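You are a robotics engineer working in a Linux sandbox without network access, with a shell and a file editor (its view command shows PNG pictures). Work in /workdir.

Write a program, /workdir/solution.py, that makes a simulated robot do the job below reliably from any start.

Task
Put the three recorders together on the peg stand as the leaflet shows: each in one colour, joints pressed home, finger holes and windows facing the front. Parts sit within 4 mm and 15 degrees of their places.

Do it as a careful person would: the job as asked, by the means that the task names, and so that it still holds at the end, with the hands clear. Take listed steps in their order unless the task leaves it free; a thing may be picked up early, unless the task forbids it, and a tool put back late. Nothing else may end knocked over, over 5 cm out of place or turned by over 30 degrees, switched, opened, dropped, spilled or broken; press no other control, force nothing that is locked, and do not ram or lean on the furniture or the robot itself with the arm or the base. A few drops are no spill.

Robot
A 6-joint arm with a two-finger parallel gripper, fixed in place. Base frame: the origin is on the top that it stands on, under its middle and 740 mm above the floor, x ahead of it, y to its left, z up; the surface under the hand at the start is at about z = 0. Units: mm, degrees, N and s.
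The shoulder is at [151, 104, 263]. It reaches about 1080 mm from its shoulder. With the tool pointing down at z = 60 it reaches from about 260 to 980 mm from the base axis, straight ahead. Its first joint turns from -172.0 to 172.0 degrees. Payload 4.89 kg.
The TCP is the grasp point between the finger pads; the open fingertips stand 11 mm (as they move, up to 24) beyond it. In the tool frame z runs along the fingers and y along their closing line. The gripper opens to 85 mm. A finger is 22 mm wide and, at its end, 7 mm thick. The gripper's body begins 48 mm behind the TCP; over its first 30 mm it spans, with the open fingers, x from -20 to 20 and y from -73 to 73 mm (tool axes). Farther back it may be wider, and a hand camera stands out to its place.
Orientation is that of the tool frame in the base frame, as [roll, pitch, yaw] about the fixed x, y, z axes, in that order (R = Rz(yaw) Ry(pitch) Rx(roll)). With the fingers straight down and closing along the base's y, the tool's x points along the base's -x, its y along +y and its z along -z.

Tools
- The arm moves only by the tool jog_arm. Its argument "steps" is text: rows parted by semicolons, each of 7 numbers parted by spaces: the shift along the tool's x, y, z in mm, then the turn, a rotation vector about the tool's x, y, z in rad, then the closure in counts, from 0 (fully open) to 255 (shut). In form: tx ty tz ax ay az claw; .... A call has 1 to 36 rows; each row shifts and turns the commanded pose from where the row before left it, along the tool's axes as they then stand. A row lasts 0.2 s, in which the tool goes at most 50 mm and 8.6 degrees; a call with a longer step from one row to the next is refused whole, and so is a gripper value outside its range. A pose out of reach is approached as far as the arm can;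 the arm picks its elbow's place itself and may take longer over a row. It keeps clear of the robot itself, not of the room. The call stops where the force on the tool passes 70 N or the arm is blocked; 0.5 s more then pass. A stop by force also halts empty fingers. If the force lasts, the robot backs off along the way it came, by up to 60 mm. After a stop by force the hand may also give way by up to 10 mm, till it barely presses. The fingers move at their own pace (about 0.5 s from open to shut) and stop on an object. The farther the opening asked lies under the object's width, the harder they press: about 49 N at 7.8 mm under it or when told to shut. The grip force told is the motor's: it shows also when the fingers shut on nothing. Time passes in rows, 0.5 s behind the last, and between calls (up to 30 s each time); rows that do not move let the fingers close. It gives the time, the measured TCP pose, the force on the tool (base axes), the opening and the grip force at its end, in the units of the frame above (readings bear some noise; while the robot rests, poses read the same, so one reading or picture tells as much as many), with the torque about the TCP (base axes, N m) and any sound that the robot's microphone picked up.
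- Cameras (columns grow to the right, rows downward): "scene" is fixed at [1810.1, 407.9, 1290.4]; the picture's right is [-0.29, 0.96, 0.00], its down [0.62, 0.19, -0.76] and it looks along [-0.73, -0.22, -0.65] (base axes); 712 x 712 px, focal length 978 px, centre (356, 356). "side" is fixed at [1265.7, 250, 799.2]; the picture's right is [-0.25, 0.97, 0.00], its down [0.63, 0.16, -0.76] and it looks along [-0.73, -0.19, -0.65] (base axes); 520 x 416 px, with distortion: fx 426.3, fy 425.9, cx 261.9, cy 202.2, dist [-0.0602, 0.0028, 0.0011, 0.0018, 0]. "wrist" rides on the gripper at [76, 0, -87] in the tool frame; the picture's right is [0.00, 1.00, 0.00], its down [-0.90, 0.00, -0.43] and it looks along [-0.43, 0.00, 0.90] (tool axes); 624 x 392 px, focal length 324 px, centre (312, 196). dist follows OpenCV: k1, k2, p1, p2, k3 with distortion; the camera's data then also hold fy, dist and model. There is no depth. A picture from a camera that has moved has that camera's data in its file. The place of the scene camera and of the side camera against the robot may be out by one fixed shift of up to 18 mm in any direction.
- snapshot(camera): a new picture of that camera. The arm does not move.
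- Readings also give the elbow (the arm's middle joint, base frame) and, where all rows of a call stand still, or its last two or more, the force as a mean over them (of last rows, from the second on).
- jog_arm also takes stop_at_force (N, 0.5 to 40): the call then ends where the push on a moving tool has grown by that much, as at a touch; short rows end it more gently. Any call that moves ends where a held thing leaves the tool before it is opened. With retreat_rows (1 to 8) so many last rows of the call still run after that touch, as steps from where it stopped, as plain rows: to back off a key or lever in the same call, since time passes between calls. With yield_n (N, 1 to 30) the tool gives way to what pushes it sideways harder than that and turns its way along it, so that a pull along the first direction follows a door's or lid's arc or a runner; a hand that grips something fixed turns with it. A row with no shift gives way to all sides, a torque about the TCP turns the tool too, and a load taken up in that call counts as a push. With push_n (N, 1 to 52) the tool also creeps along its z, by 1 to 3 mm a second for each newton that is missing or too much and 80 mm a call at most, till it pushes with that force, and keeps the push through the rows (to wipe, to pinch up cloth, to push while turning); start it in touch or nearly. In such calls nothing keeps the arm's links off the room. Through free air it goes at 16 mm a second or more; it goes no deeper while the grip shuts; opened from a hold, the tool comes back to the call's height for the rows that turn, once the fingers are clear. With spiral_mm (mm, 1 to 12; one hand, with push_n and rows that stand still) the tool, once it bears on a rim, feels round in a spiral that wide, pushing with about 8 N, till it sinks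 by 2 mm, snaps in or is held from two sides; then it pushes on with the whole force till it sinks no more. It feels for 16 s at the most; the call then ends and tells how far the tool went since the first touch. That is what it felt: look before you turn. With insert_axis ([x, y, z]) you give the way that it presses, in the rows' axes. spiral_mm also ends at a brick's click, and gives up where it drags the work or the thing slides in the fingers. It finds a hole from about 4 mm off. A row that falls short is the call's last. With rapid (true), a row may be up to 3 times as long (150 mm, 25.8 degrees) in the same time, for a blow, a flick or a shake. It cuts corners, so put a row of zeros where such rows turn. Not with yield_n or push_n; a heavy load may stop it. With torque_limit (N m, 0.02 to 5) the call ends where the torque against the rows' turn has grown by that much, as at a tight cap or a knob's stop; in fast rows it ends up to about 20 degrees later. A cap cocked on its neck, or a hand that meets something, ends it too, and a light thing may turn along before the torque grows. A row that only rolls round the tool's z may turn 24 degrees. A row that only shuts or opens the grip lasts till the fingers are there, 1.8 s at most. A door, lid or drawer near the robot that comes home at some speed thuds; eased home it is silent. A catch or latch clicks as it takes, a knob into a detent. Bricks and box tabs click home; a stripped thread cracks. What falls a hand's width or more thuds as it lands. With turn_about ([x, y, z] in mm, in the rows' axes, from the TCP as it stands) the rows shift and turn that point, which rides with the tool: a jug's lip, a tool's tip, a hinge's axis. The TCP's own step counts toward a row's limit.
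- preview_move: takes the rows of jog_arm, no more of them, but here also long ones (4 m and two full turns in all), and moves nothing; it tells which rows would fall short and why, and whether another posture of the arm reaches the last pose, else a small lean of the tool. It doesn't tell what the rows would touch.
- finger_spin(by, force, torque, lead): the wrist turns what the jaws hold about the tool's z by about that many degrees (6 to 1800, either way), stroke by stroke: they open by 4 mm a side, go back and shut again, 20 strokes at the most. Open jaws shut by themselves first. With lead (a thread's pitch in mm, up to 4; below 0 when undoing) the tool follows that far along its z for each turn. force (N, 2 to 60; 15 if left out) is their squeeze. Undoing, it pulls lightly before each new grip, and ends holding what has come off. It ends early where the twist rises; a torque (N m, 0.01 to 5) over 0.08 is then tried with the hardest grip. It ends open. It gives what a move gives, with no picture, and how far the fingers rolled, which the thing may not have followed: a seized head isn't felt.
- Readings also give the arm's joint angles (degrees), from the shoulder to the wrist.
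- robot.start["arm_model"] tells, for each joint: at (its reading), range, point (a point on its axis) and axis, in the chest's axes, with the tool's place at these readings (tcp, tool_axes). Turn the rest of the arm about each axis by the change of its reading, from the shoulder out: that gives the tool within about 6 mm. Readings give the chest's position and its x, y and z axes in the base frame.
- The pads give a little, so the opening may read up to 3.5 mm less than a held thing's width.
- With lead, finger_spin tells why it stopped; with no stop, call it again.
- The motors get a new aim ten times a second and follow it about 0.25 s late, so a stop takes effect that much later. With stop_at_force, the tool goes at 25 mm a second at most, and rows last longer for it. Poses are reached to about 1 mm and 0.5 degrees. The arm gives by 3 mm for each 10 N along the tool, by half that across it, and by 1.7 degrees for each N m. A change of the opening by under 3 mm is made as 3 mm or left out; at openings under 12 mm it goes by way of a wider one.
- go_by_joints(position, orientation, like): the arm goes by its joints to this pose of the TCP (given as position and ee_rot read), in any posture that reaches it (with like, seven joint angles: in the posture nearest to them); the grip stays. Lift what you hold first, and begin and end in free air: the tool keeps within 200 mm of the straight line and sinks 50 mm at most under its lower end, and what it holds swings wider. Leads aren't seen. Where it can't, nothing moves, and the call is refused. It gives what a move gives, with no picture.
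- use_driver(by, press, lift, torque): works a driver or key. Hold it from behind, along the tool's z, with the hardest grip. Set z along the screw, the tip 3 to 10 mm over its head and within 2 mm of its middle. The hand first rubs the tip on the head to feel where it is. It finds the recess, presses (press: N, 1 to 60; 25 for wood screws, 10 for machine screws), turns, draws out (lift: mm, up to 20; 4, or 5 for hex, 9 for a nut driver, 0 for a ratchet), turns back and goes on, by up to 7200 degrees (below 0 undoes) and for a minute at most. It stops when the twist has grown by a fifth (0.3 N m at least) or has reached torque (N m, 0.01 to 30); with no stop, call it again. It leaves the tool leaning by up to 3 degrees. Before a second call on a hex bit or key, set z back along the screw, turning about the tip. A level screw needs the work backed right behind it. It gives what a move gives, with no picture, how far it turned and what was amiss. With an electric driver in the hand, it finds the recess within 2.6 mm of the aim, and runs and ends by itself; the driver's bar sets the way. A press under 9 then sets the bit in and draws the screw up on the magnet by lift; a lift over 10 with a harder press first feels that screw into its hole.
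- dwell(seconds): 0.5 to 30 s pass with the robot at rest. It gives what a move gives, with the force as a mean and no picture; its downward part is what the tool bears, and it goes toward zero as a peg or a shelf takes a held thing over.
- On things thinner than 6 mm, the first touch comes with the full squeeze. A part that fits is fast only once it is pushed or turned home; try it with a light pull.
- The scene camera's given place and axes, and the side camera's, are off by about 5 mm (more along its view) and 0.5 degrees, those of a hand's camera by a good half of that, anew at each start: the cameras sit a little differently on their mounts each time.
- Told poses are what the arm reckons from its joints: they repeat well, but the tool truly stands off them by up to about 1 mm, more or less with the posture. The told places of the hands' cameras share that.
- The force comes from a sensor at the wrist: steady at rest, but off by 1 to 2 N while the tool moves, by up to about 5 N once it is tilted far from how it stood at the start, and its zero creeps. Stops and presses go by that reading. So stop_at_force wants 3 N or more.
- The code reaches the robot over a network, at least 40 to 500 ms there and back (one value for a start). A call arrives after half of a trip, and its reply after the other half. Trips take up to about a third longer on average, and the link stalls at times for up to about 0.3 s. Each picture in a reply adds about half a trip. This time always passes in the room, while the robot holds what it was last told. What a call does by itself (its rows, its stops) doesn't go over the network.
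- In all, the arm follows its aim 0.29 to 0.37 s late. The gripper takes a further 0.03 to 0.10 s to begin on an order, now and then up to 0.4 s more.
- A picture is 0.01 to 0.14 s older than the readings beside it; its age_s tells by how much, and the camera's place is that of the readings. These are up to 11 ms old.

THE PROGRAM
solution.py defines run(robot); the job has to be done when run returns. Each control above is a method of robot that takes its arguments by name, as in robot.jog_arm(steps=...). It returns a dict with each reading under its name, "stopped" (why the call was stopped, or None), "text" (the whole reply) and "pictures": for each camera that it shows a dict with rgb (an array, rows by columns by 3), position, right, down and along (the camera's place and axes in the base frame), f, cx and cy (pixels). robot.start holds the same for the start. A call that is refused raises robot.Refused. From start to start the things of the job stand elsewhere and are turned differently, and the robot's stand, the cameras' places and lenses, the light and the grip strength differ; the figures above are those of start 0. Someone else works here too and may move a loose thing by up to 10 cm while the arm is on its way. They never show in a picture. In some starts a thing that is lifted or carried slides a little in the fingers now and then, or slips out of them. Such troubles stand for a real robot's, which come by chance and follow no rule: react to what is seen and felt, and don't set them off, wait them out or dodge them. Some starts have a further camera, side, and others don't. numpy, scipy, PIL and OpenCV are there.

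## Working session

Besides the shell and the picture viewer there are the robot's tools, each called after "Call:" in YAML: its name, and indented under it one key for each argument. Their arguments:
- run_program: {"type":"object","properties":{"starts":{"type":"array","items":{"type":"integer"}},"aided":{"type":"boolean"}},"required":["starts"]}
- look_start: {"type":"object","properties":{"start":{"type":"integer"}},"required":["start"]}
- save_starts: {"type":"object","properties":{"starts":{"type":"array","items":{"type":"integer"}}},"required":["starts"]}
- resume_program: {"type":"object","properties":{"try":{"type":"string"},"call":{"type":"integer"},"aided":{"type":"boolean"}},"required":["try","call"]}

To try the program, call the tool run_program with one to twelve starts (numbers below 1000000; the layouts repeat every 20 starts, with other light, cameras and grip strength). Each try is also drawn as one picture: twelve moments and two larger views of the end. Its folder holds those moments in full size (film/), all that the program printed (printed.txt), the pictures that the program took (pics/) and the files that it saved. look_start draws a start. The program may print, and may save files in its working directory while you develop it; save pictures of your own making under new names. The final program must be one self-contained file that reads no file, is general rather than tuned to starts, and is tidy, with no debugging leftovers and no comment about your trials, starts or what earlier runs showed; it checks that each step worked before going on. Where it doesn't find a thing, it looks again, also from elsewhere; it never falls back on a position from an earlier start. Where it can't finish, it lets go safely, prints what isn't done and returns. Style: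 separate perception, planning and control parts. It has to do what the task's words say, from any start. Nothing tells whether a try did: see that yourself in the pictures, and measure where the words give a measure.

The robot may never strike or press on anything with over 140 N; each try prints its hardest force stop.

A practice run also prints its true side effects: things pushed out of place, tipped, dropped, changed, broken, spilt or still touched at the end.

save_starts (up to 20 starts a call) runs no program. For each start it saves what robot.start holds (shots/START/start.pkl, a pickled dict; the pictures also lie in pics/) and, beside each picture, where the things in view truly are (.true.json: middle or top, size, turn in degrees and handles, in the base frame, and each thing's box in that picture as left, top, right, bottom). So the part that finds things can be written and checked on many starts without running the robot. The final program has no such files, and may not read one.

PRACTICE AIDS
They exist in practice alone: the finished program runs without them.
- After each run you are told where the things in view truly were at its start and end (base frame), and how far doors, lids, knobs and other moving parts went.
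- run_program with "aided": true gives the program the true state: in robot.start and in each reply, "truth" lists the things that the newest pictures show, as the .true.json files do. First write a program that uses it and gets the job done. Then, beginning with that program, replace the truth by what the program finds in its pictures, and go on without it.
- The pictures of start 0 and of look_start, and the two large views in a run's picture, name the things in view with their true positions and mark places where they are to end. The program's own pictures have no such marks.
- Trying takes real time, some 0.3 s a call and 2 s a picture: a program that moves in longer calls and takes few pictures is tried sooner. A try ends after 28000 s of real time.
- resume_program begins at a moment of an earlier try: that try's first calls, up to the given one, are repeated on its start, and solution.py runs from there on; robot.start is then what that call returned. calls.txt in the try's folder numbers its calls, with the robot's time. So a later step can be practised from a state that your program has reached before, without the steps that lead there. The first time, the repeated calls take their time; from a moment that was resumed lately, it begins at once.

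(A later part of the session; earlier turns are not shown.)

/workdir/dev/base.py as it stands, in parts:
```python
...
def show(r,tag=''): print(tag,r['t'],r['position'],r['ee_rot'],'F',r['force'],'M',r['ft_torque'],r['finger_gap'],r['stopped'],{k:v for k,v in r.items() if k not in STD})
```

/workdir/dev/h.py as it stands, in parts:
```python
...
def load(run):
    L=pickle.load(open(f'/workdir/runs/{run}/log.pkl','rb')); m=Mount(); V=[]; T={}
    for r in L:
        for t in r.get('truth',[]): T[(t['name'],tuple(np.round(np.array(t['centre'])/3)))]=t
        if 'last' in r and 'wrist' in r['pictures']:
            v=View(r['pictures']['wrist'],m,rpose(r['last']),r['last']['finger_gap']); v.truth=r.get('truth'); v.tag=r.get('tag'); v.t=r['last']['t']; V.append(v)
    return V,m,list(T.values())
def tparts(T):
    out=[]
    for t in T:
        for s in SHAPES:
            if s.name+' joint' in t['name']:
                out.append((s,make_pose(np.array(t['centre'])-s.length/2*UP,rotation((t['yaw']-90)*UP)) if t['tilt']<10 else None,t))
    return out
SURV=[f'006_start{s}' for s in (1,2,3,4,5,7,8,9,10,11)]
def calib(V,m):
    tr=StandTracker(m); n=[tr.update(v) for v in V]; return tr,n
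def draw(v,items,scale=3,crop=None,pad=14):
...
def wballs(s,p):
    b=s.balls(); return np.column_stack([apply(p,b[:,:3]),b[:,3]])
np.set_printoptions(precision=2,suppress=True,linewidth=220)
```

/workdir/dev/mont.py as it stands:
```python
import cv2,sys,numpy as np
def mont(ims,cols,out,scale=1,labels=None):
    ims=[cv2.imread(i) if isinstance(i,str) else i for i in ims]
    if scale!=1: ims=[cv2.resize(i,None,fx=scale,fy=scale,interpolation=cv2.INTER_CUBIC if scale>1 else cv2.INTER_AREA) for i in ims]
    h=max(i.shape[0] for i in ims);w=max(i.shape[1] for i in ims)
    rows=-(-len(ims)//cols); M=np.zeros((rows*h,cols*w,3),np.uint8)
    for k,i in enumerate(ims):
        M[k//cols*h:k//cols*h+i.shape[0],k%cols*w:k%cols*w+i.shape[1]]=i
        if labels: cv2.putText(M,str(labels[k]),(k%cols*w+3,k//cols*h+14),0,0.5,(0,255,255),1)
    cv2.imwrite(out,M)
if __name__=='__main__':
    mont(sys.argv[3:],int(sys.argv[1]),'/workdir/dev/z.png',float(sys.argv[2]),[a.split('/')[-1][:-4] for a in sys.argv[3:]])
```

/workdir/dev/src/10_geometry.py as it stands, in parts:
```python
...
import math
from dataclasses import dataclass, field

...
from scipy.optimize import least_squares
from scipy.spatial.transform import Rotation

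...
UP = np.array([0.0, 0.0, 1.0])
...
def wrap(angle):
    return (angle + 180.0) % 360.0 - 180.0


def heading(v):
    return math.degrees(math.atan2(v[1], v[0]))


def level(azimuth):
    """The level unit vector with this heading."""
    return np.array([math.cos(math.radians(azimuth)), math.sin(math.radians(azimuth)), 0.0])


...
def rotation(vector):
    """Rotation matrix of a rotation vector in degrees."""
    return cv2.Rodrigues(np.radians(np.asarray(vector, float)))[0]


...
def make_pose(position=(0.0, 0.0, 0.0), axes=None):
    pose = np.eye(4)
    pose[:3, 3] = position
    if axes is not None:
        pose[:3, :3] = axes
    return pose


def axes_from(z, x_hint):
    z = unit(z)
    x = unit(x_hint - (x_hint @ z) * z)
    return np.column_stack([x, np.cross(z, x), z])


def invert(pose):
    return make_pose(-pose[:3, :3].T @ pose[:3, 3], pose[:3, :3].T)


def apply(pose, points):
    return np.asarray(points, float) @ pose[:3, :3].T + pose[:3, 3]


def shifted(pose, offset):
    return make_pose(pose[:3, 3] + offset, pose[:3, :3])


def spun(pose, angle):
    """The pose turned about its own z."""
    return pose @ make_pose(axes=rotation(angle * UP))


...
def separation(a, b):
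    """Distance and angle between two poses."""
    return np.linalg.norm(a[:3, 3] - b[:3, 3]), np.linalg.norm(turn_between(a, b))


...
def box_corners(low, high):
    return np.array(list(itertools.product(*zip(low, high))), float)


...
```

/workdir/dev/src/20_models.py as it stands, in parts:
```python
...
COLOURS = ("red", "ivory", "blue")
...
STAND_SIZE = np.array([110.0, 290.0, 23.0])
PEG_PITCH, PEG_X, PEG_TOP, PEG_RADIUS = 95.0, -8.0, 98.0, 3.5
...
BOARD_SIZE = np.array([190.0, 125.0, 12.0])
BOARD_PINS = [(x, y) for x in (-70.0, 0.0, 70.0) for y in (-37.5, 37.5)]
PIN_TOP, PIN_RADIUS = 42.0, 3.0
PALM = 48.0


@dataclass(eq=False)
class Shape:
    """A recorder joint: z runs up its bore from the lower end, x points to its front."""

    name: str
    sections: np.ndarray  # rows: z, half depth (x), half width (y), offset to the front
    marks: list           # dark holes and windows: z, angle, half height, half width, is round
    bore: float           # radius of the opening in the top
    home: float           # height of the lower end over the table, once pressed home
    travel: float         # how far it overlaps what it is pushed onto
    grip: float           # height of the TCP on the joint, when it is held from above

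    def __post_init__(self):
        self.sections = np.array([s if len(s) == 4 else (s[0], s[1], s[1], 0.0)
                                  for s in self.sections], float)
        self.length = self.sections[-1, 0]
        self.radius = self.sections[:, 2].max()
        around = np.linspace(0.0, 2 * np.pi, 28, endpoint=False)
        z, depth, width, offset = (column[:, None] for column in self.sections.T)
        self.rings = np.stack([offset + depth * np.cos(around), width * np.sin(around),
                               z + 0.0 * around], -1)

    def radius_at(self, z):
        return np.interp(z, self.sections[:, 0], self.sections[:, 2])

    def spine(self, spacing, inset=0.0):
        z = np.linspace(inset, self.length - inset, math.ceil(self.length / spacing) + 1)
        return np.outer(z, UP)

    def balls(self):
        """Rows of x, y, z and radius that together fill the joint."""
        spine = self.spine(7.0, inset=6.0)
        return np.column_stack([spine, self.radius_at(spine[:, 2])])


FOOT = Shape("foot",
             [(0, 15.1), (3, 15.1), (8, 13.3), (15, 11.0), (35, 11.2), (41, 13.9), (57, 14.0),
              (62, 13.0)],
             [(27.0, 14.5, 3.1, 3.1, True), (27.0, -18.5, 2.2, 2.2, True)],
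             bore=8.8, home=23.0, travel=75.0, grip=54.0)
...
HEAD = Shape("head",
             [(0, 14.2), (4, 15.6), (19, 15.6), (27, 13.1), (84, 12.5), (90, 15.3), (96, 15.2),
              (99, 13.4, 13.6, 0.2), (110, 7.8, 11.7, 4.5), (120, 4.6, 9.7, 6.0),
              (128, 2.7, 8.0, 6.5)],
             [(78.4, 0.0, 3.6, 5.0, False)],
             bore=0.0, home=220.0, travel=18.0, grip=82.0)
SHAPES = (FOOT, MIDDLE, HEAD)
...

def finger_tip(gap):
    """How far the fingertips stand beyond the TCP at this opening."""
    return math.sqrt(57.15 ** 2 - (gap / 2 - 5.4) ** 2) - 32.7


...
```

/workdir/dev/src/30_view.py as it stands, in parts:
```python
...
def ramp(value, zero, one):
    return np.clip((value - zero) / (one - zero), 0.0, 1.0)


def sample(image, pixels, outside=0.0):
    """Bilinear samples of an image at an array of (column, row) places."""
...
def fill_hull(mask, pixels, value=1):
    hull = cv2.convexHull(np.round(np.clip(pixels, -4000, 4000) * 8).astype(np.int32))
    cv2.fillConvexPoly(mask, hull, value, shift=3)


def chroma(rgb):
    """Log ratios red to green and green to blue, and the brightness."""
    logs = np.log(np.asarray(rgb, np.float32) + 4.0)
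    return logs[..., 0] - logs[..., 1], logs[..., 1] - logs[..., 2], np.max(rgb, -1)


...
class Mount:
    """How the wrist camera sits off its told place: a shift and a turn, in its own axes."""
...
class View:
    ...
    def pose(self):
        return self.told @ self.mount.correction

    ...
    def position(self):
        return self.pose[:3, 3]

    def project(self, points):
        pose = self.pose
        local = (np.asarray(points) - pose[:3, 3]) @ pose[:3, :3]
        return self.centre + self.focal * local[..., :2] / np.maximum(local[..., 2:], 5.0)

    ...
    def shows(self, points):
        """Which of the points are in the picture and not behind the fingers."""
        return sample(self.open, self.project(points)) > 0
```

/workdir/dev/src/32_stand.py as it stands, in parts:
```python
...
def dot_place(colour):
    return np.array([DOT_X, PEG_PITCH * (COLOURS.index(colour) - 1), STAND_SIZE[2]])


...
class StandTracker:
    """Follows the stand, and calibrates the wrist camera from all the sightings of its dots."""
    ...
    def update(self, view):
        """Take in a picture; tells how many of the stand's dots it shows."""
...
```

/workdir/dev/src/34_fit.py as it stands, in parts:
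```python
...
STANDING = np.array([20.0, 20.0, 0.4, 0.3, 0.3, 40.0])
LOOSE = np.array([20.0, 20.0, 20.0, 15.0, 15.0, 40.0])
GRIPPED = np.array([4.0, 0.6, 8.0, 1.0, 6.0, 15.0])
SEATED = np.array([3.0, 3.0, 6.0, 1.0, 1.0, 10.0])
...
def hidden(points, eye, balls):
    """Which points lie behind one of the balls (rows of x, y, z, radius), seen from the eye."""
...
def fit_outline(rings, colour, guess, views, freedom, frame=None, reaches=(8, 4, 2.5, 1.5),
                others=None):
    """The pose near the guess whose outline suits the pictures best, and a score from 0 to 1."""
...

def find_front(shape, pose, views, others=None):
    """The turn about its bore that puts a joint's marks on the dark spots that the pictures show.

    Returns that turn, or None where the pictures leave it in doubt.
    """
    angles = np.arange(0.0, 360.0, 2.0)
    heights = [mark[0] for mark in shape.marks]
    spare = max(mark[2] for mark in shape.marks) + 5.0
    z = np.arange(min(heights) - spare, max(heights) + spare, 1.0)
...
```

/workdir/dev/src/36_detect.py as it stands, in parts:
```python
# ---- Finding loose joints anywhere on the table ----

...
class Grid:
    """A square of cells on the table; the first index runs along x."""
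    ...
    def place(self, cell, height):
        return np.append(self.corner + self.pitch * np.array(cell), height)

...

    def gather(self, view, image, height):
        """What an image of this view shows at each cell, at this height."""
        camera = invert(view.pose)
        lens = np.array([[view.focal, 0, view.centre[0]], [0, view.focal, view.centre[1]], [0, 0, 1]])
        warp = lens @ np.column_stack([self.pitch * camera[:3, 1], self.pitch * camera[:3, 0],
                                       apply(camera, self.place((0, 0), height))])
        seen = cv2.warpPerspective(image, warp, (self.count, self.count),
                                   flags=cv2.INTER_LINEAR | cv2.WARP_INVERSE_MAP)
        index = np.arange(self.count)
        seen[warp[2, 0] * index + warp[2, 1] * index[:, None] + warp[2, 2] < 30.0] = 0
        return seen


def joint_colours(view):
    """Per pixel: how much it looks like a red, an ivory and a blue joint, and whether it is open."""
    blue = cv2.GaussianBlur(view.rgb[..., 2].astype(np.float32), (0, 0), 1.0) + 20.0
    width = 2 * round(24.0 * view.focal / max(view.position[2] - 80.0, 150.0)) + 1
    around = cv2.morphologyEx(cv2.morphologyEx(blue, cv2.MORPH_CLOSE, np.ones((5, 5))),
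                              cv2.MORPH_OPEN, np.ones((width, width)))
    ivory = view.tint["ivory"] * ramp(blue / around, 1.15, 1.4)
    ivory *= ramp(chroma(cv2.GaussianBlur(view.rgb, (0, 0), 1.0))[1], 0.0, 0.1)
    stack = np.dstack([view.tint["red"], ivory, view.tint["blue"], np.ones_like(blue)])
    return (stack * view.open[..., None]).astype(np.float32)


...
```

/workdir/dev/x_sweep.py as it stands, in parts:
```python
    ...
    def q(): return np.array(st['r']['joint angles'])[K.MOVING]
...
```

View /workdir/dev/z.png

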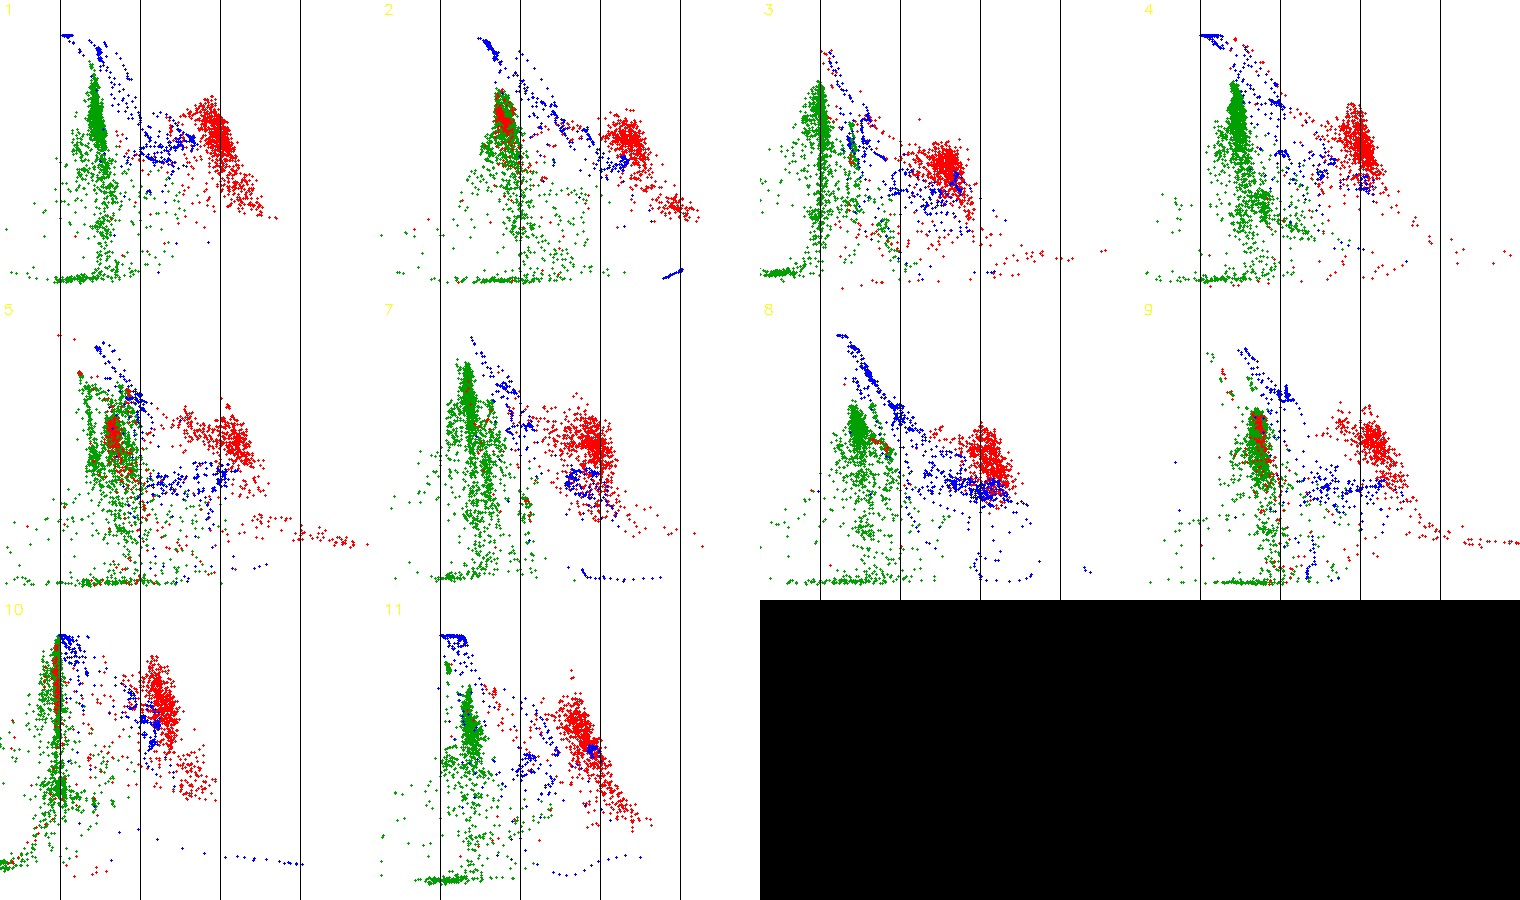

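```bash
cd /workdir && rm -f dev/z.png; cat > dev/a.py <<'E'
exec(open('/workdir/dev/h.py').read())
ims=[];lab=[]
for run in SURV:
    V,m,T=load(run); tr,n=calib(V,m); g=Grid(tr.pose[:3,3],620,5.0)
    acc=sum(g.gather(v,np.dstack([v.tint['brown']*v.open,v.open]).astype(np.float32),12.0) for v in V)
    share=acc[...,0]/(acc[...,1]+.7)
    st=np.array([np.where(g.gather(v,v.open,6.0)[...,None]>0,g.gather(v,v.rgb,6.0),np.nan) for v in V])
    med=np.nan_to_num(np.nanmedian(st,0)).astype(np.uint8)[:,:,::-1]
    ims+= [med,cv2.cvtColor((share*255).astype(np.uint8),cv2.COLOR_GRAY2BGR)]; lab+=[run[9:],'']
mont(ims,6,'dev/z.png',1,lab)
E
python dev/a.py 2>/dev/null
```

```text
(no output)
```

View /workdir/dev/z.png

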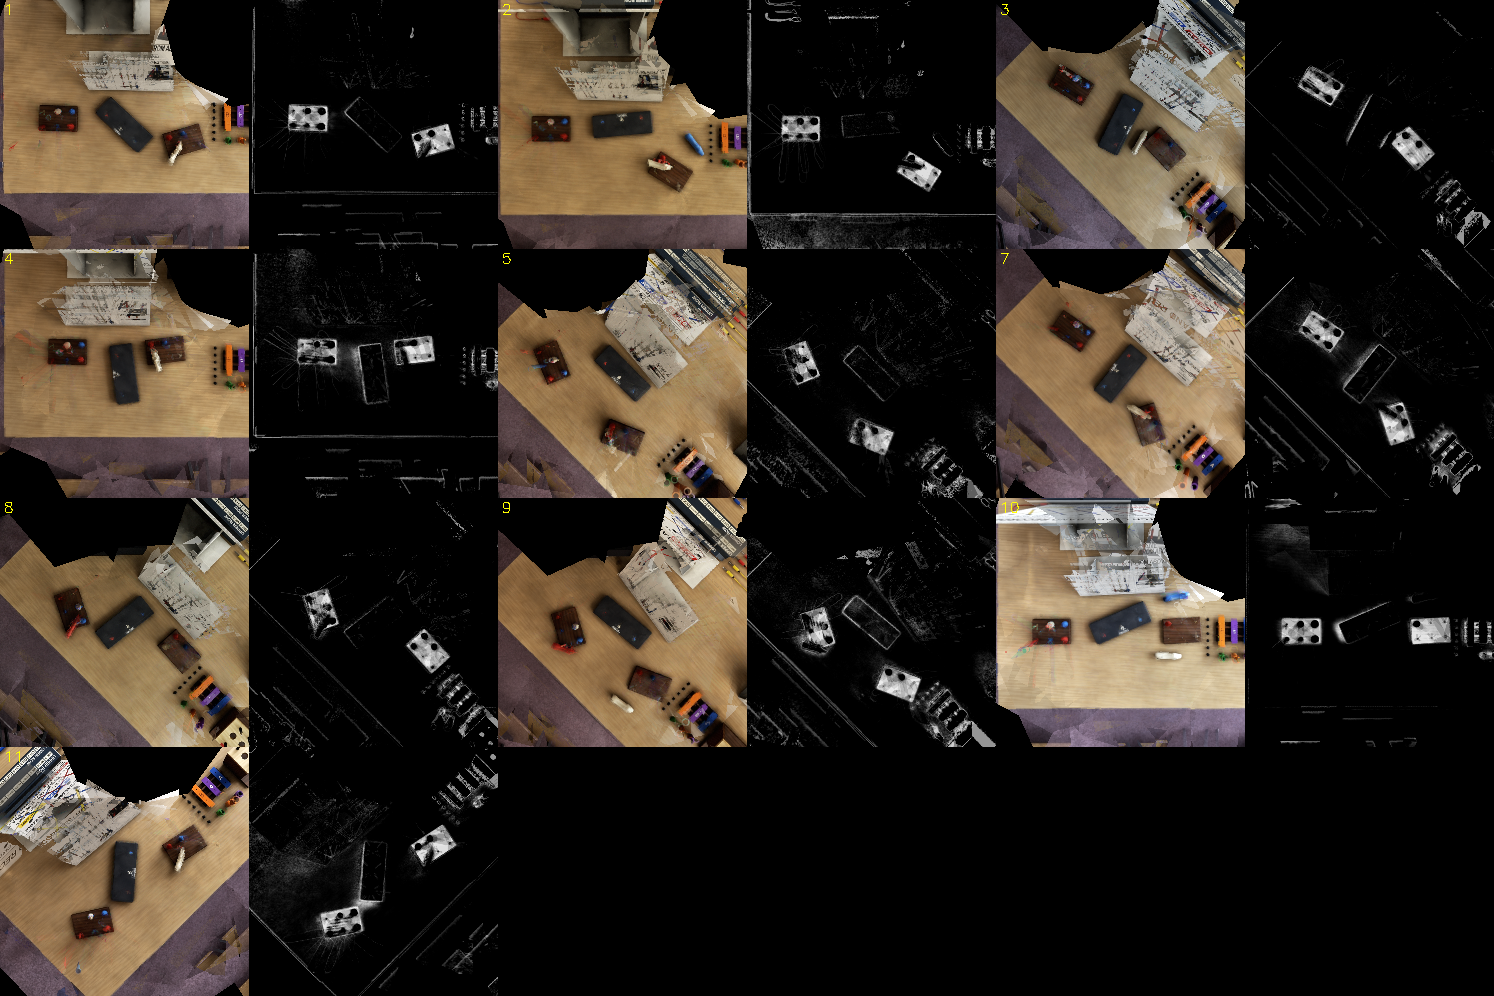

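```bash
cd /workdir && python - <<'E'
s=open('dev/src/34_fit.py').read()
s=s.replace("""LOOSE = np.array([20.0, 20.0, 20.0, 15.0, 15.0, 40.0])
""","""LYING = np.array([2.0, 20.0, 20.0, 15.0, 3.0, 40.0])
""")
i=s.index('def find_front')
s=s[:i]+'''FRONT_ANGLES = np.arange(0.0, 360.0, 2.0)


def front_evidence(shape, pose, view, others=None):
    """For each turn about the bore: how dark the joint's marks then look, and how much shows."""
    heights = [mark[0] for mark in shape.marks]
    spare = max(mark[2] for mark in shape.marks) + 5.0
    z = np.arange(min(heights) - spare, max(heights) + spare, 1.0)
    normals = np.array([level(angle) for angle in FRONT_ANGLES])
    radius = shape.radius_at(z)
    surface = apply(pose, radius[:, None, None] * normals + z[:, None, None] * UP)
    rays = view.position - surface
    distance = np.linalg.norm(rays, axis=2)
    facing = np.sum(rays * (normals @ pose[:3, :3].T), 2) / distance
    square = facing / np.maximum(facing.max(1, keepdims=True), 0.05)
    weight = (ramp(square, 0.3, 0.55) * ramp(facing, 0.15, 0.3) * facing
              * np.minimum(view.focal / distance, 2.0) ** 2 * view.shows(surface))
    weight[weight > 0] *= ~hidden(surface[weight > 0], view.position, others)
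    if weight.sum() < 20.0:
        return np.zeros((2, len(FRONT_ANGLES)))
    pattern, near = np.zeros(weight.shape), np.zeros(weight.shape)
    for height, angle, tall, wide, is_round in shape.marks:
        along = np.abs(z - height)[:, None] + 0.0 * FRONT_ANGLES
        across = np.abs(np.radians(wrap(FRONT_ANGLES - angle))) * radius[:, None]
        beyond = (np.hypot(along, across) - wide if is_round
                  else np.maximum(along - tall, across - wide))
        pattern = np.maximum(pattern, ramp(beyond, 0.8, -0.8))
        near = np.maximum(near, beyond < 4.0)

    def slide(image, mask):
        spectrum = np.fft.rfft(image, axis=1) * np.conj(np.fft.rfft(mask, axis=1))
        return np.fft.irfft(spectrum.sum(0), len(FRONT_ANGLES))

    light = sample(view.rgb, view.project(surface)).max(2).astype(float)
    dark = -np.log(light + 0.4 * np.median(light[weight > 0]) + 1.0)
    area, marked = slide(weight, near) + 1e-3, slide(weight, pattern)
    return np.array([slide(weight * dark, pattern) - slide(weight * dark, near) * marked / area,
                     slide(weight, pattern ** 2) - marked ** 2 / area])


def read_front(evidence):
    """The turn that puts the marks on dark spots, or None where the evidence leaves it in doubt."""
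    darkness, shown = evidence
    merit = darkness - 0.25 * shown
    best = int(np.argmax(merit))
    rival = merit[np.abs(wrap(FRONT_ANGLES - FRONT_ANGLES[best])) > 16.0].max()
    if merit[best] < 1.5 or darkness[best] < 0.4 * shown[best] or rival > 0.6 * merit[best]:
        return None
    before, at, after = merit[best - 1], merit[best], merit[(best + 1) % len(merit)]
    return wrap(FRONT_ANGLES[best] + (after - before) / max(2 * at - before - after, 1e-9))


'''
open('dev/src/34_fit.py','w').write(s)

s=open('dev/src/20_models.py').read()
i=s.index('@dataclass(eq=False)\nclass Part'); j=s.index('def finger_tip')
s=s[:i]+'''@dataclass(eq=False)
class Part:
    shape: Shape
    colour: str
    pose: np.ndarray = None       # None while it is not known where the joint is
    last_seen: np.ndarray = None
    evidence: np.ndarray = 0.0    # for the heading of its front, summed over pictures
    front_known: bool = False
    mounted: bool = False

    def __str__(self):
        return f"{self.colour} {self.shape.name} joint"

    @property
    def middle(self):
        return apply(self.pose, 0.5 * self.shape.length * UP)

    @property
    def upright(self):
        return self.pose[2, 2] > 0.9

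    def lose(self):
        if self.pose is not None:
            self.last_seen = self.middle
        self.pose, self.evidence, self.front_known, self.mounted = None, 0.0, False, False


def slab(size):
    """The lower and the upper rim of a flat box that lies on the table."""
    rim = np.array([(1, 1), (1, -1), (-1, -1), (-1, 1)]) * size[:2] / 2
    return np.array([[(x, y, z) for x, y in rim] for z in (0.0, size[2])])


'''+s[j:]
s=s.replace('''    def balls(self):
        """Rows of x, y, z and radius that together fill the joint."""
        spine = self.spine(7.0, inset=6.0)
        return np.column_stack([spine, self.radius_at(spine[:, 2])])''','''    def balls(self, pose):
        """Rows of x, y, z and radius that together fill the joint at this pose."""
        spine = self.spine(7.0, inset=6.0)
        return np.column_stack([apply(pose, spine), self.radius_at(spine[:, 2])])''')
open('dev/src/20_models.py','w').write(s)
s=open('dev/src/10_geometry.py').read()
s=s.replace("from dataclasses import dataclass, field","from dataclasses import dataclass")
open('dev/src/10_geometry.py','w').write(s)
s=open('dev/h.py').read()
s=s.replace("    b=s.balls(); return np.column_stack([apply(p,b[:,:3]),b[:,3]])","    return s.balls(p)")
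open('dev/h.py','w').write(s)

s=open('dev/src/36_detect.py').read()
i=s.index('def joint_colours')
s=s[:i].replace("# ---- Finding loose joints anywhere on the table ----","# ---- Rough places of things, where several pictures agree ----").replace('''    def gather(self''','''    def offsets(self, reach, angle):
        """For a filter mask: each cell's offset from the middle, along and across a heading."""
        steps = np.arange(-round(reach / self.pitch), round(reach / self.pitch) + 1) * self.pitch
        return [np.abs(steps[:, None] * d[0] + steps * d[1])
                for d in (level(angle), level(angle + 90.0))]

    def gather(self''')+'''def contrast(image, inner, outer):
    """At each cell: the image's mean under one mask, less its mean under another."""
    return cv2.filter2D(image, -1, inner / inner.sum() - outer / outer.sum())


def peaks(images, count, least):
    """The highest separate peaks of a stack of images, as (which image, cell) pairs."""
    best, which = np.max(images, 0), np.argmax(images, 0)
    found = map(tuple, np.argwhere((best >= ndimage.maximum_filter(best, 7)) & (best > least)))
    return [(which[cell], cell) for cell in sorted(found, key=lambda cell: -best[cell])[:count]]


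def propose_boards(views, grid):
    votes = sum(grid.gather(view, np.dstack([view.tint["brown"] * view.open, view.open]),
                            BOARD_SIZE[2]) for view in views)
    share = votes[..., 0] / (votes[..., 1] + 0.7)
    angles, fits = range(0, 180, 6), []
    for angle in angles:
        along, across = grid.offsets(135.0, angle)
        beyond = np.maximum(along - BOARD_SIZE[0] / 2, across - BOARD_SIZE[1] / 2)
        fits.append(contrast(share, beyond < 0.0, (beyond > 4.0) & (beyond < 20.0)))
    return [make_pose(grid.place(cell, 0.0), rotation(angles[which] * UP))
            for which, cell in peaks(fits, 6, 0.12)]


def joint_colours(view):
    """Per pixel: how much it looks like a red, an ivory and a blue joint, and whether it is open."""
    smooth = cv2.GaussianBlur(view.rgb.astype(np.float32), (0, 0), 1.0)
    width = 2 * round(24.0 * view.focal / max(view.position[2] - 80.0, 150.0)) + 1
    pallor = cv2.morphologyEx(smooth[..., 2] + 20.0, cv2.MORPH_CLOSE, np.ones((5, 5)))
    around = cv2.morphologyEx(pallor, cv2.MORPH_OPEN, np.ones((width, width)))
    usual = cv2.medianBlur(view.rgb[..., 2], min(3 * width, 255)) + 20.0
    ivory = view.tint["ivory"] * ramp(pallor / np.maximum(around, usual), 1.08, 1.3)
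    stack = np.dstack([view.tint["red"], ivory, view.tint["blue"], np.ones_like(ivory)])
    return (stack * view.open[..., None]).astype(np.float32)


def propose_joints(views, grid, parts):
    """Rough poses of these joints, standing and lying, as (part, pose) pairs."""
    heights = np.array([15.0, 27.0, 43.0, 60.0, 80.0, 100.0, 120.0, 140.0, 160.0, 175.0])
    votes = np.zeros((len(heights), grid.count, grid.count, 4), np.float32)
    for view in views:
        colours = joint_colours(view)
        for layer, height in zip(votes, heights):
            layer += grid.gather(view, colours, height)
    radius = np.hypot(*grid.offsets(35.0, 0.0))
    ways = list(itertools.product((0, 1), range(0, 180, 10)))
    for part in parts:
        own, length = votes[..., COLOURS.index(part.colour)], part.shape.length
        share = own / (votes[..., 3] - 0.45 * (votes[..., :3].sum(-1) - own) + 0.7)
        column = share[heights < length + 8.0].mean(0)
        if length + 30.0 < heights[-1]:
            column -= 0.6 * share[heights > length + 30.0].mean(0)
        for _, cell in peaks([contrast(column, radius < 12.0, np.abs(radius - 30.0) < 5.0)], 5, 0.08):
            yield part, make_pose(grid.place(cell, 0.0))
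        fits = []
        for layer, angle in ways:
            along, across = grid.offsets(length / 2 + 25.0, angle)
            beyond = np.maximum(along - length / 2, across - 12.0)
            fits.append(contrast(share[layer] - 0.5 * share[4], ramp(beyond, 2.5, -2.5),
                                 (beyond > 6.0) & (beyond < 20.0)))
        for which, cell in peaks(fits, 3, 0.12):
            layer, angle = ways[which]
            for bore in (level(angle), -level(angle)):
                yield part, make_pose(grid.place(cell, heights[layer]) - 0.5 * length * bore,
                                      axes_from(bore, UP))


class FreeSpace:
    """The air over the table through which the camera has seen the bare top or a known thing."""

    def __init__(self, centre, views):
        self.grid = Grid(centre, 750.0, 10.0)
        self.heights = np.arange(20.0, CEILING, 20.0)
        self.free = np.zeros((len(self.heights), self.grid.count, self.grid.count), bool)
        self.top_votes = np.zeros((self.grid.count, self.grid.count, 2), np.float32)
        self.room = None
        around = np.array([centre + 175.0 * level(angle) for angle in range(0, 360, 5)])
        colours = np.vstack([sample(view.rgb, view.project(around))[view.shows(around)]
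                             for view in views])
        self.top_colour = np.median(chroma(colours), axis=1)

    def carve(self, view, known):
        """Take in a picture, with the point clouds of the things that have a model of their own."""
        a, b, light = chroma(cv2.GaussianBlur(view.rgb, (0, 0), 1.2))
        top = ((np.abs(a - self.top_colour[0]) < 0.09) & (np.abs(b - self.top_colour[1] - 0.03) < 0.15)
               & (light > 0.35 * self.top_colour[2])) * view.open
        self.top_votes += self.grid.gather(view, np.dstack([top, view.open]), 0.0)
        things = np.zeros_like(top)
        for points in known:
            if np.min((points - view.position) @ view.pose[:3, 2]) > 30.0:
                fill_hull(things, view.project(points))
        plain = cv2.medianBlur(top | cv2.dilate(things, np.ones((9, 9))), 5) * view.open
        inside = cv2.distanceTransform(plain, cv2.DIST_L2, 3)
        for layer, height in zip(self.free, self.heights):
            cell_size = self.grid.pitch * view.focal / max(view.position[2] - height, 30.0)
            layer |= self.grid.gather(view, inside, height) > 0.6 * cell_size
        self.room = None

    def clearance(self, points):
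        """How far each point is from anything that may be there; negative inside of it."""
        if self.room is None:
            solid = np.logical_or.accumulate(~self.free[::-1])[::-1]
            solid = np.pad(solid, ((0, 6), (0, 0), (0, 0)))
            size = (20.0, self.grid.pitch, self.grid.pitch)
            self.room = (ndimage.distance_transform_edt(~solid, size)
                         - ndimage.distance_transform_edt(solid, size))
        cells = np.column_stack([points[:, 2] / 20.0 - 1.0, self.grid.cells(points)])
        return ndimage.map_coordinates(self.room, cells.T, order=1, mode="nearest")

    def bare_places(self, margin):
        """Points on the table's top with at least this much bare top all round."""
        bare = self.top_votes[..., 0] > np.maximum(0.3 * self.top_votes[..., 1], 2.5)
        roomy = ndimage.distance_transform_edt(bare) * self.grid.pitch > margin
        return [self.grid.place(3 * cell, 0.0) for cell in np.argwhere(roomy[::3, ::3])]


'''
open('dev/src/36_detect.py','w').write(s)
s=open('dev/src/20_models.py').read()
s=s.replace("PALM = 48.0\n","PALM = 48.0      # how far the gripper's body lies behind the TCP\nCEILING = 360.0  # nothing on the table is taller\n")
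open('dev/src/20_models.py','w').write(s)
E
cat > dev/src/38_scene.py <<'E'
# ---- Everything that is known of the table ----


def gaps_between(first, second):
    """For two sets of balls: the gap between each pair."""
    return cdist(first[:, :3], second[:, :3]) - first[:, 3:] - second[:, 3]


def post_balls(place, top, radius):
    return np.array([(place[0], place[1], z, radius) for z in np.arange(top - radius, 10.0, -5.0)])


class Scene:
    """The stand, the drying boards, the nine joints and the free space between them."""

    def __init__(self):
        self.mount = Mount()
        self.stand = StandTracker(self.mount)
        self.parts = [Part(shape, colour) for shape in SHAPES for colour in COLOURS]
        self.boards = []
        self.space = None
        self.views = []  # the pictures since anything last moved

    def missing(self):
        return [part for part in self.parts if part.pose is None]

    def below(self, part):
        """The joints of the same recorder that go under this one."""
        return [other for other in self.parts
                if other.colour == part.colour and other.shape.home < part.shape.home]

    def seat(self, part):
        return self.stand.pose @ make_pose([PEG_X, dot_place(part.colour)[1], part.shape.home])

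    def slabs(self):
        stand = [] if self.stand.pose is None else [(self.stand.pose, STAND_SIZE)]
        return [(board, BOARD_SIZE) for board in self.boards] + stand

    def ground(self, points, margin=0.0):
        """The height of the table, board or stand under each point."""
        height = np.zeros(np.shape(points)[:-1])
        for pose, size in self.slabs():
            over = np.all(np.abs(apply(invert(pose), points)[..., :2]) < size[:2] / 2 + margin, -1)
            height = np.maximum(height, over * size[2])
        return height

    def pins(self):
        return [apply(board, (x, y, 0.0)) for board in self.boards for x, y in BOARD_PINS]

    def joint_balls(self, *left_out):
        return np.vstack([np.zeros((0, 4))] + [part.shape.balls(part.pose) for part in self.parts
                                               if part.pose is not None and part not in left_out])

    def obstacles(self, *left_out):
        """Balls that fill the joints, the boards' pins and the stand's pegs."""
        posts = [post_balls(pin, PIN_TOP, PIN_RADIUS) for pin in self.pins()]
        if self.stand.pose is not None:
            posts += [post_balls(self.seat(part)[:3, 3], PEG_TOP, PEG_RADIUS)
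                      for part in self.parts if part.shape is FOOT]
        return np.vstack([self.joint_balls(*left_out)] + posts)

    def take_in(self, view):
        """Note a new picture and follow the stand in it; tells how many of its dots show."""
        before = self.stand.pose
        dots = self.stand.update(view)
        if before is not None:
            for part in self.parts:
                if part.mounted:
                    part.pose = self.stand.pose @ invert(before) @ part.pose
        self.views = self.views[-23:] + [view]
        return dots

    def carve(self, view):
        known = [apply(pose, slab(size).reshape(-1, 3)) for pose, size in self.slabs()]
        known += [apply(part.pose, part.shape.rings.reshape(-1, 3)) for part in self.parts
                  if part.pose is not None]
        known += [pin + box_corners((-3, -3, 0), (3, 3, PIN_TOP)) for pin in self.pins()]
        known += [apply(self.seat(part), box_corners((-4, -4, 0), (4, 4, FOOT.travel)))
                  for part in self.parts if part.shape is FOOT]
        self.space.carve(view, known)

    def views_of(self, point, count):
        """The nearest of the current pictures that show this point."""
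        showing = [view for view in self.views if view.shows(point)]
        return sorted(showing, key=lambda view: np.linalg.norm(view.position - point))[:count]

    def find_boards(self, centre, reach):
        for guess in propose_boards(self.views, Grid(centre, reach, 5.0)):
            views = self.views_of(guess[:3, 3], 6)
            pose, score = fit_outline(slab(BOARD_SIZE), "brown", guess, views, STANDING,
                                      reaches=(12, 6, 3, 2), others=self.joint_balls())
            if score > 0.5 and len(views) >= 2:
                self.boards = [board for board in self.boards
                               if separation(board, pose)[0] > BOARD_SIZE[1]] + [pose]

    def fit_loose(self, part, guess, views, reaches):
        """Fit a joint that stands or lies on the table, on a board or on the stand."""
        middle = apply(guess, 0.5 * part.shape.length * UP)
        if abs(guess[2, 2]) > 0.9:
            guess = shifted(guess, (self.ground(middle) + part.shape.length / 2 - middle[2]) * UP)
            freedom, frame = STANDING, None
        else:
            freedom, frame = LYING, make_pose(middle, axes_from(guess[:3, 2], UP))
        return fit_outline(part.shape.rings, part.colour, guess, views, freedom, frame, reaches,
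                           self.joint_balls(part))

    def _judge(self, part, guess, thorough):
        """The fitted pose near a guess, and a score that is zero for one that cannot be."""
        views = self.views_of(apply(guess, 0.5 * part.shape.length * UP), 7 if thorough else 4)
        overlap = gaps_between(part.shape.balls(guess), self.joint_balls(part))
        if len(views) < 3 or np.min(overlap, initial=0.0) < -14.0:
            return guess, 0.0
        turns = (0, 90, 180, 270) if thorough and part.shape is HEAD else (0,)
        reaches = (6, 4, 3, 2) if thorough else (8, 4, 2)
        return max((self.fit_loose(part, spun(guess, turn), views, reaches) for turn in turns),
                   key=lambda fit: fit[1])

    def find_joints(self, centre, reach):
        """Look for all the missing joints in the current pictures."""
        guesses = list(propose_joints(self.views_of(centre, 12), Grid(centre, reach, 5.0),
                                      self.missing()))
        guesses += [(part, make_pose(pin)) for part in self.missing() for pin in self.pins()
                    if part.colour == "ivory"]
        trials = [(part, *self._judge(part, guess, False)) for part, guess in guesses]
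        trials = sorted((trial for trial in trials if trial[2] > 0.35), key=lambda t: -t[2])
        found = []
        for least in (0.78, 0.62):
            for part, guess, _ in trials:
                if part.pose is None:
                    pose, score = self._judge(part, guess, True)
                    if score > least:
                        part.pose = pose
                        found.append(part)
        for part in found:
            part.pose, _ = self.fit_loose(part, part.pose, self.views_of(part.middle, 7), (2, 1.5))
            for view in self.views_of(part.middle, 10):
                self.sight(part, view)

    def sight(self, part, view):
        """Where one picture shows a loose joint, or None. Also gathers evidence for its front."""
        pose, score = self.fit_loose(part, part.pose, [view], (4, 2, 1.5))
        if score < 0.45 or separation(pose, part.pose)[0] > 4.0:
            return None
        if part.upright:
            square = make_pose(pose[:3, 3])
            part.evidence = part.evidence + front_evidence(part.shape, square, view,
                                                           self.joint_balls(part))
            front = read_front(part.evidence)
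            part.front_known = front is not None
            if part.front_known:
                pose = spun(square, front)
                part.pose = make_pose(part.pose[:3, 3], pose[:3, :3])
        return pose


E
sed -i 's/^from scipy.spatial.transform import Rotation/from scipy.spatial.distance import cdist\n&/' dev/src/10_geometry.py
cat >> dev/h.py <<'E'
def report(S,T):
    o=[]
    for p in S.parts:
        tag=p.colour[0]+p.shape.name[0]
        if p.pose is None: o.append(tag+' MISSING'); continue
        c=[t for s,_,t in tparts(T) if s is p.shape]
        t=min(c,key=lambda t:np.linalg.norm(p.middle-t['centre'])); d=np.linalg.norm(p.middle-t['centre'])
        o.append(f"{tag}{'' if p.upright else 'L'} {d:.1f}"+(' WRONG' if d>8 else '')+(f" y{wrap(heading(p.pose[:3,0])-t['yaw']+90):.0f}{'' if p.front_known else '?'}" if p.upright and (p.front_known or p.shape is HEAD) else ''))
    for b in S.boards:
        c=[t for t in T if 'board' in t['name']]
        if c:
            t=min(c,key=lambda t:np.linalg.norm(b[:2,3]-t['centre'][:2])); o.append(f"B {np.linalg.norm(b[:2,3]-t['centre'][:2]):.1f}/{wrap(2*(heading(b[:3,0])-t['yaw']))/2:.1f}")
    return '|'.join(o)
def hmap(S):
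    sp=S.space; solid=np.logical_or.accumulate(~sp.free[::-1])[::-1]
    im=cv2.applyColorMap((solid.sum(0)*15).astype(np.uint8),cv2.COLORMAP_TURBO)
    for p in sp.bare_places(70): im[tuple(sp.grid.cells(p).round().astype(int))]=255
    for b in S.obstacles(): im[tuple(sp.grid.cells(b).round().astype(int))]=(255,0,255)
    return im
E
cat > dev/a.py <<'E'
exec(open('/workdir/dev/h.py').read())
ims=[]
for run in SURV:
    V,m,T=load(run); S=Scene(); t0=time.time()
    for v in V: v.mount=S.mount; S.take_in(v)
    c=S.stand.pose[:3,3]; S.find_boards(c,620); S.find_joints(c,620)
    S.space=FreeSpace(c,V)
    for v in V: S.carve(v)
    print(run,round(time.time()-t0,1),report(S,T)); ims.append(hmap(S))
mont(ims,5,'dev/z.png',2,[r[9:] for r in SURV])
E
rm -f dev/z.png; python dev/a.py
```

```text
006_start1 9.9 rf 1.7 y1|if 0.9 y0|bf 0.4|rm 0.7|im 1.3 y1|bm 1.4 y-3|rh 0.9 y-0|ihL 0.7|bh 0.8 y-2|B 2.4/0.4|B 1.3/-0.1
006_start2 8.0 rf MISSING|if MISSING|bf MISSING|rm MISSING|im 1.4|bm MISSING|rh MISSING|ih MISSING|bh MISSING|B 1.4/0.0
006_start3 7.7 rf 0.5 y3|if MISSING|bf MISSING|rm MISSING|im 0.6 y3|bm MISSING|rh MISSING|ihL 1.2|bh 0.9 y-1|B 1.4/0.1
006_start4 10.3 rf 0.8|if MISSING|bf MISSING|rm MISSING|im 1.5|bm MISSING|rh MISSING|ihL 2.0|bh MISSING|B 1.6/0.1
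006_start5 7.9 rf MISSING|if MISSING|bf MISSING|rm MISSING|im MISSING|bm MISSING|rh MISSING|ihL 0.5|bh MISSING
006_start7 9.4 rf MISSING|if MISSING|bf MISSING|rm MISSING|im 1.0|bm MISSING|rh MISSING|ihL 2.4|bh MISSING|B 0.6/0.5
006_start8 10.1 rf 0.4|if MISSING|bf MISSING|rm MISSING|im 1.3 y2|bm MISSING|rhL 0.8|ih 0.8 y-3|bh 0.5 y1|B 0.4/0.1
006_start9 7.7 rf MISSING|if MISSING|bf MISSING|rm MISSING|im MISSING|bm MISSING|rhL 1.4|ihL 2.5|bh MISSING
006_start10 8.2 rf 1.2|if MISSING|bf MISSING|rm 12.0 WRONG|im 0.9|bm MISSING|rh MISSING|ihL 1.4|bh MISSING|B 0.5/0.5
006_start11 8.6 rf 0.5 y-0|if MISSING|bf MISSING|rm MISSING|im 0.5 y0|bm MISSING|rh MISSING|ihL 0.5|bh 0.6 y2|B 1.7/0.6
```

View /workdir/dev/z.png

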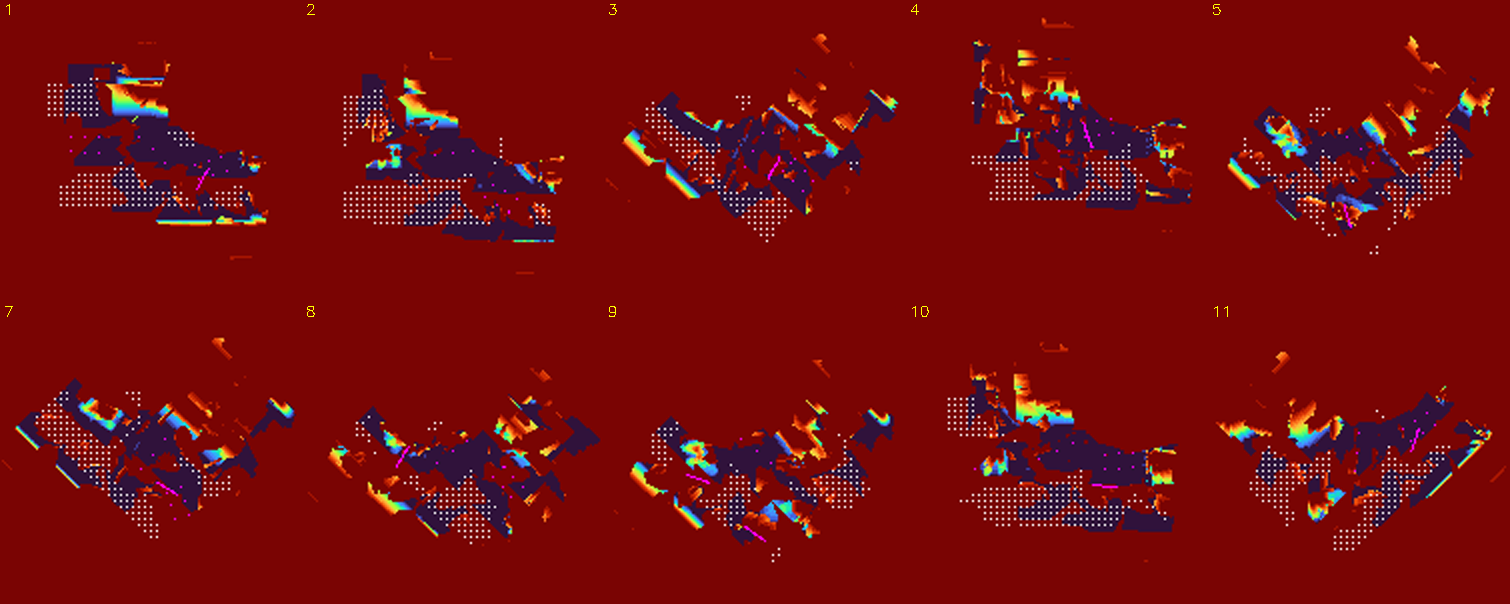

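```bash
cd /workdir && python - <<'E'
s=open('dev/src/36_detect.py').read()
s=s.replace("self.heights = np.arange(20.0, CEILING, 20.0)","self.heights = np.arange(0.0, CEILING, 20.0)")
s=s.replace("""            solid = np.logical_or.accumulate(~self.free[::-1])[::-1]
            solid = np.pad(solid, ((0, 6), (0, 0), (0, 0)))
""","""            solid = np.pad(~(self.free | self.free[0]), ((0, 6), (0, 0), (0, 0)))
""").replace("points[:, 2] / 20.0 - 1.0","points[:, 2] / 20.0")
open('dev/src/36_detect.py','w').write(s)
s=open('dev/h.py').read()
s=s.replace("solid=np.logical_or.accumulate(~sp.free[::-1])[::-1]","solid=~(sp.free|sp.free[0])").replace("solid.sum(0)*15","solid.sum(0)*14")
open('dev/h.py','w').write(s)
E
cat > dev/a.py <<'E'
exec(open('/workdir/dev/h.py').read())
ims=[]
for run in SURV:
    V,m,T=load(run); S=Scene(); t0=time.time()
    for v in V: v.mount=S.mount; S.take_in(v)
    o=[]
    for g in propose_boards(V,Grid(S.stand.pose[:3,3],620,5.)):
        vs=S.views_of(g[:3,3],6); p,sc=fit_outline(slab(BOARD_SIZE),'brown',g,vs,STANDING,reaches=(12,6,3,2))
        d=[min(np.linalg.norm(q[:2,3]-t['centre'][:2]) for t in T if 'board' in t['name']) for q in (g,p)]
        o.append(f'{d[0]:.0f}>{d[1]:.0f} {sc:.2f} n{len(vs)}')
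        if d[0]<30 and len(ims)<12: ims.append(draw(vs[0],[(slab(BOARD_SIZE),p)],3,400))
    print(run,o)
mont(ims,4,'dev/z.png',1)
E
rm -f dev/z.png; python dev/a.py
```

```text
006_start1 ['4>2 0.54 n6', '5>1 0.56 n6', '37>46 0.33 n6', '30>33 0.24 n6', '100>107 0.16 n6', '100>107 0.17 n6']
006_start2 ['3>1 0.59 n5', '35>40 0.33 n5', '3>1 0.36 n6', '27>30 0.16 n6', '418>428 0.20 n1', '92>103 0.11 n6']
006_start3 ['4>1 0.58 n6', '1>1 0.44 n6', '29>33 0.26 n6', '40>41 0.20 n5', '492>495 0.24 n1', '447>463 0.26 n1']
006_start4 ['2>2 0.53 n6', '46>53 0.35 n6', '5>0 0.46 n6', '31>28 0.14 n6', '37>39 0.24 n6', '48>47 0.06 n6']
006_start5 ['5>2 0.37 n6', '36>41 0.20 n6', '2>1 0.44 n6', '553>559 0.09 n2', '617>622 0.17 n2', '321>324 0.09 n3']
006_start7 ['4>1 0.51 n6', '40>40 0.09 n6', '3>0 0.48 n6', '34>31 0.26 n6', '360>366 0.13 n1', '273>286 0.13 n4']
006_start8 ['4>0 0.62 n6', '40>40 0.34 n6', '2>0 0.46 n4', '34>37 0.31 n5', '97>94 0.22 n6', '87>87 0.07 n5']
006_start9 ['2>1 0.46 n6', '20>20 0.06 n6', '35>29 0.30 n6', '70>80 0.15 n6', '104>99 0.26 n6', '531>533 0.16 n1']
006_start10 ['3>1 0.52 n6', '6>2 0.47 n6', '29>33 0.26 n6', '83>85 0.25 n5', '99>109 0.19 n6', '111>112 0.16 n6']
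006_start11 ['2>2 0.57 n6', '45>52 0.10 n6', '28>29 0.23 n6', '88>87 0.08 n6', '48>47 0.07 n6', '107>109 0.05 n6']
```

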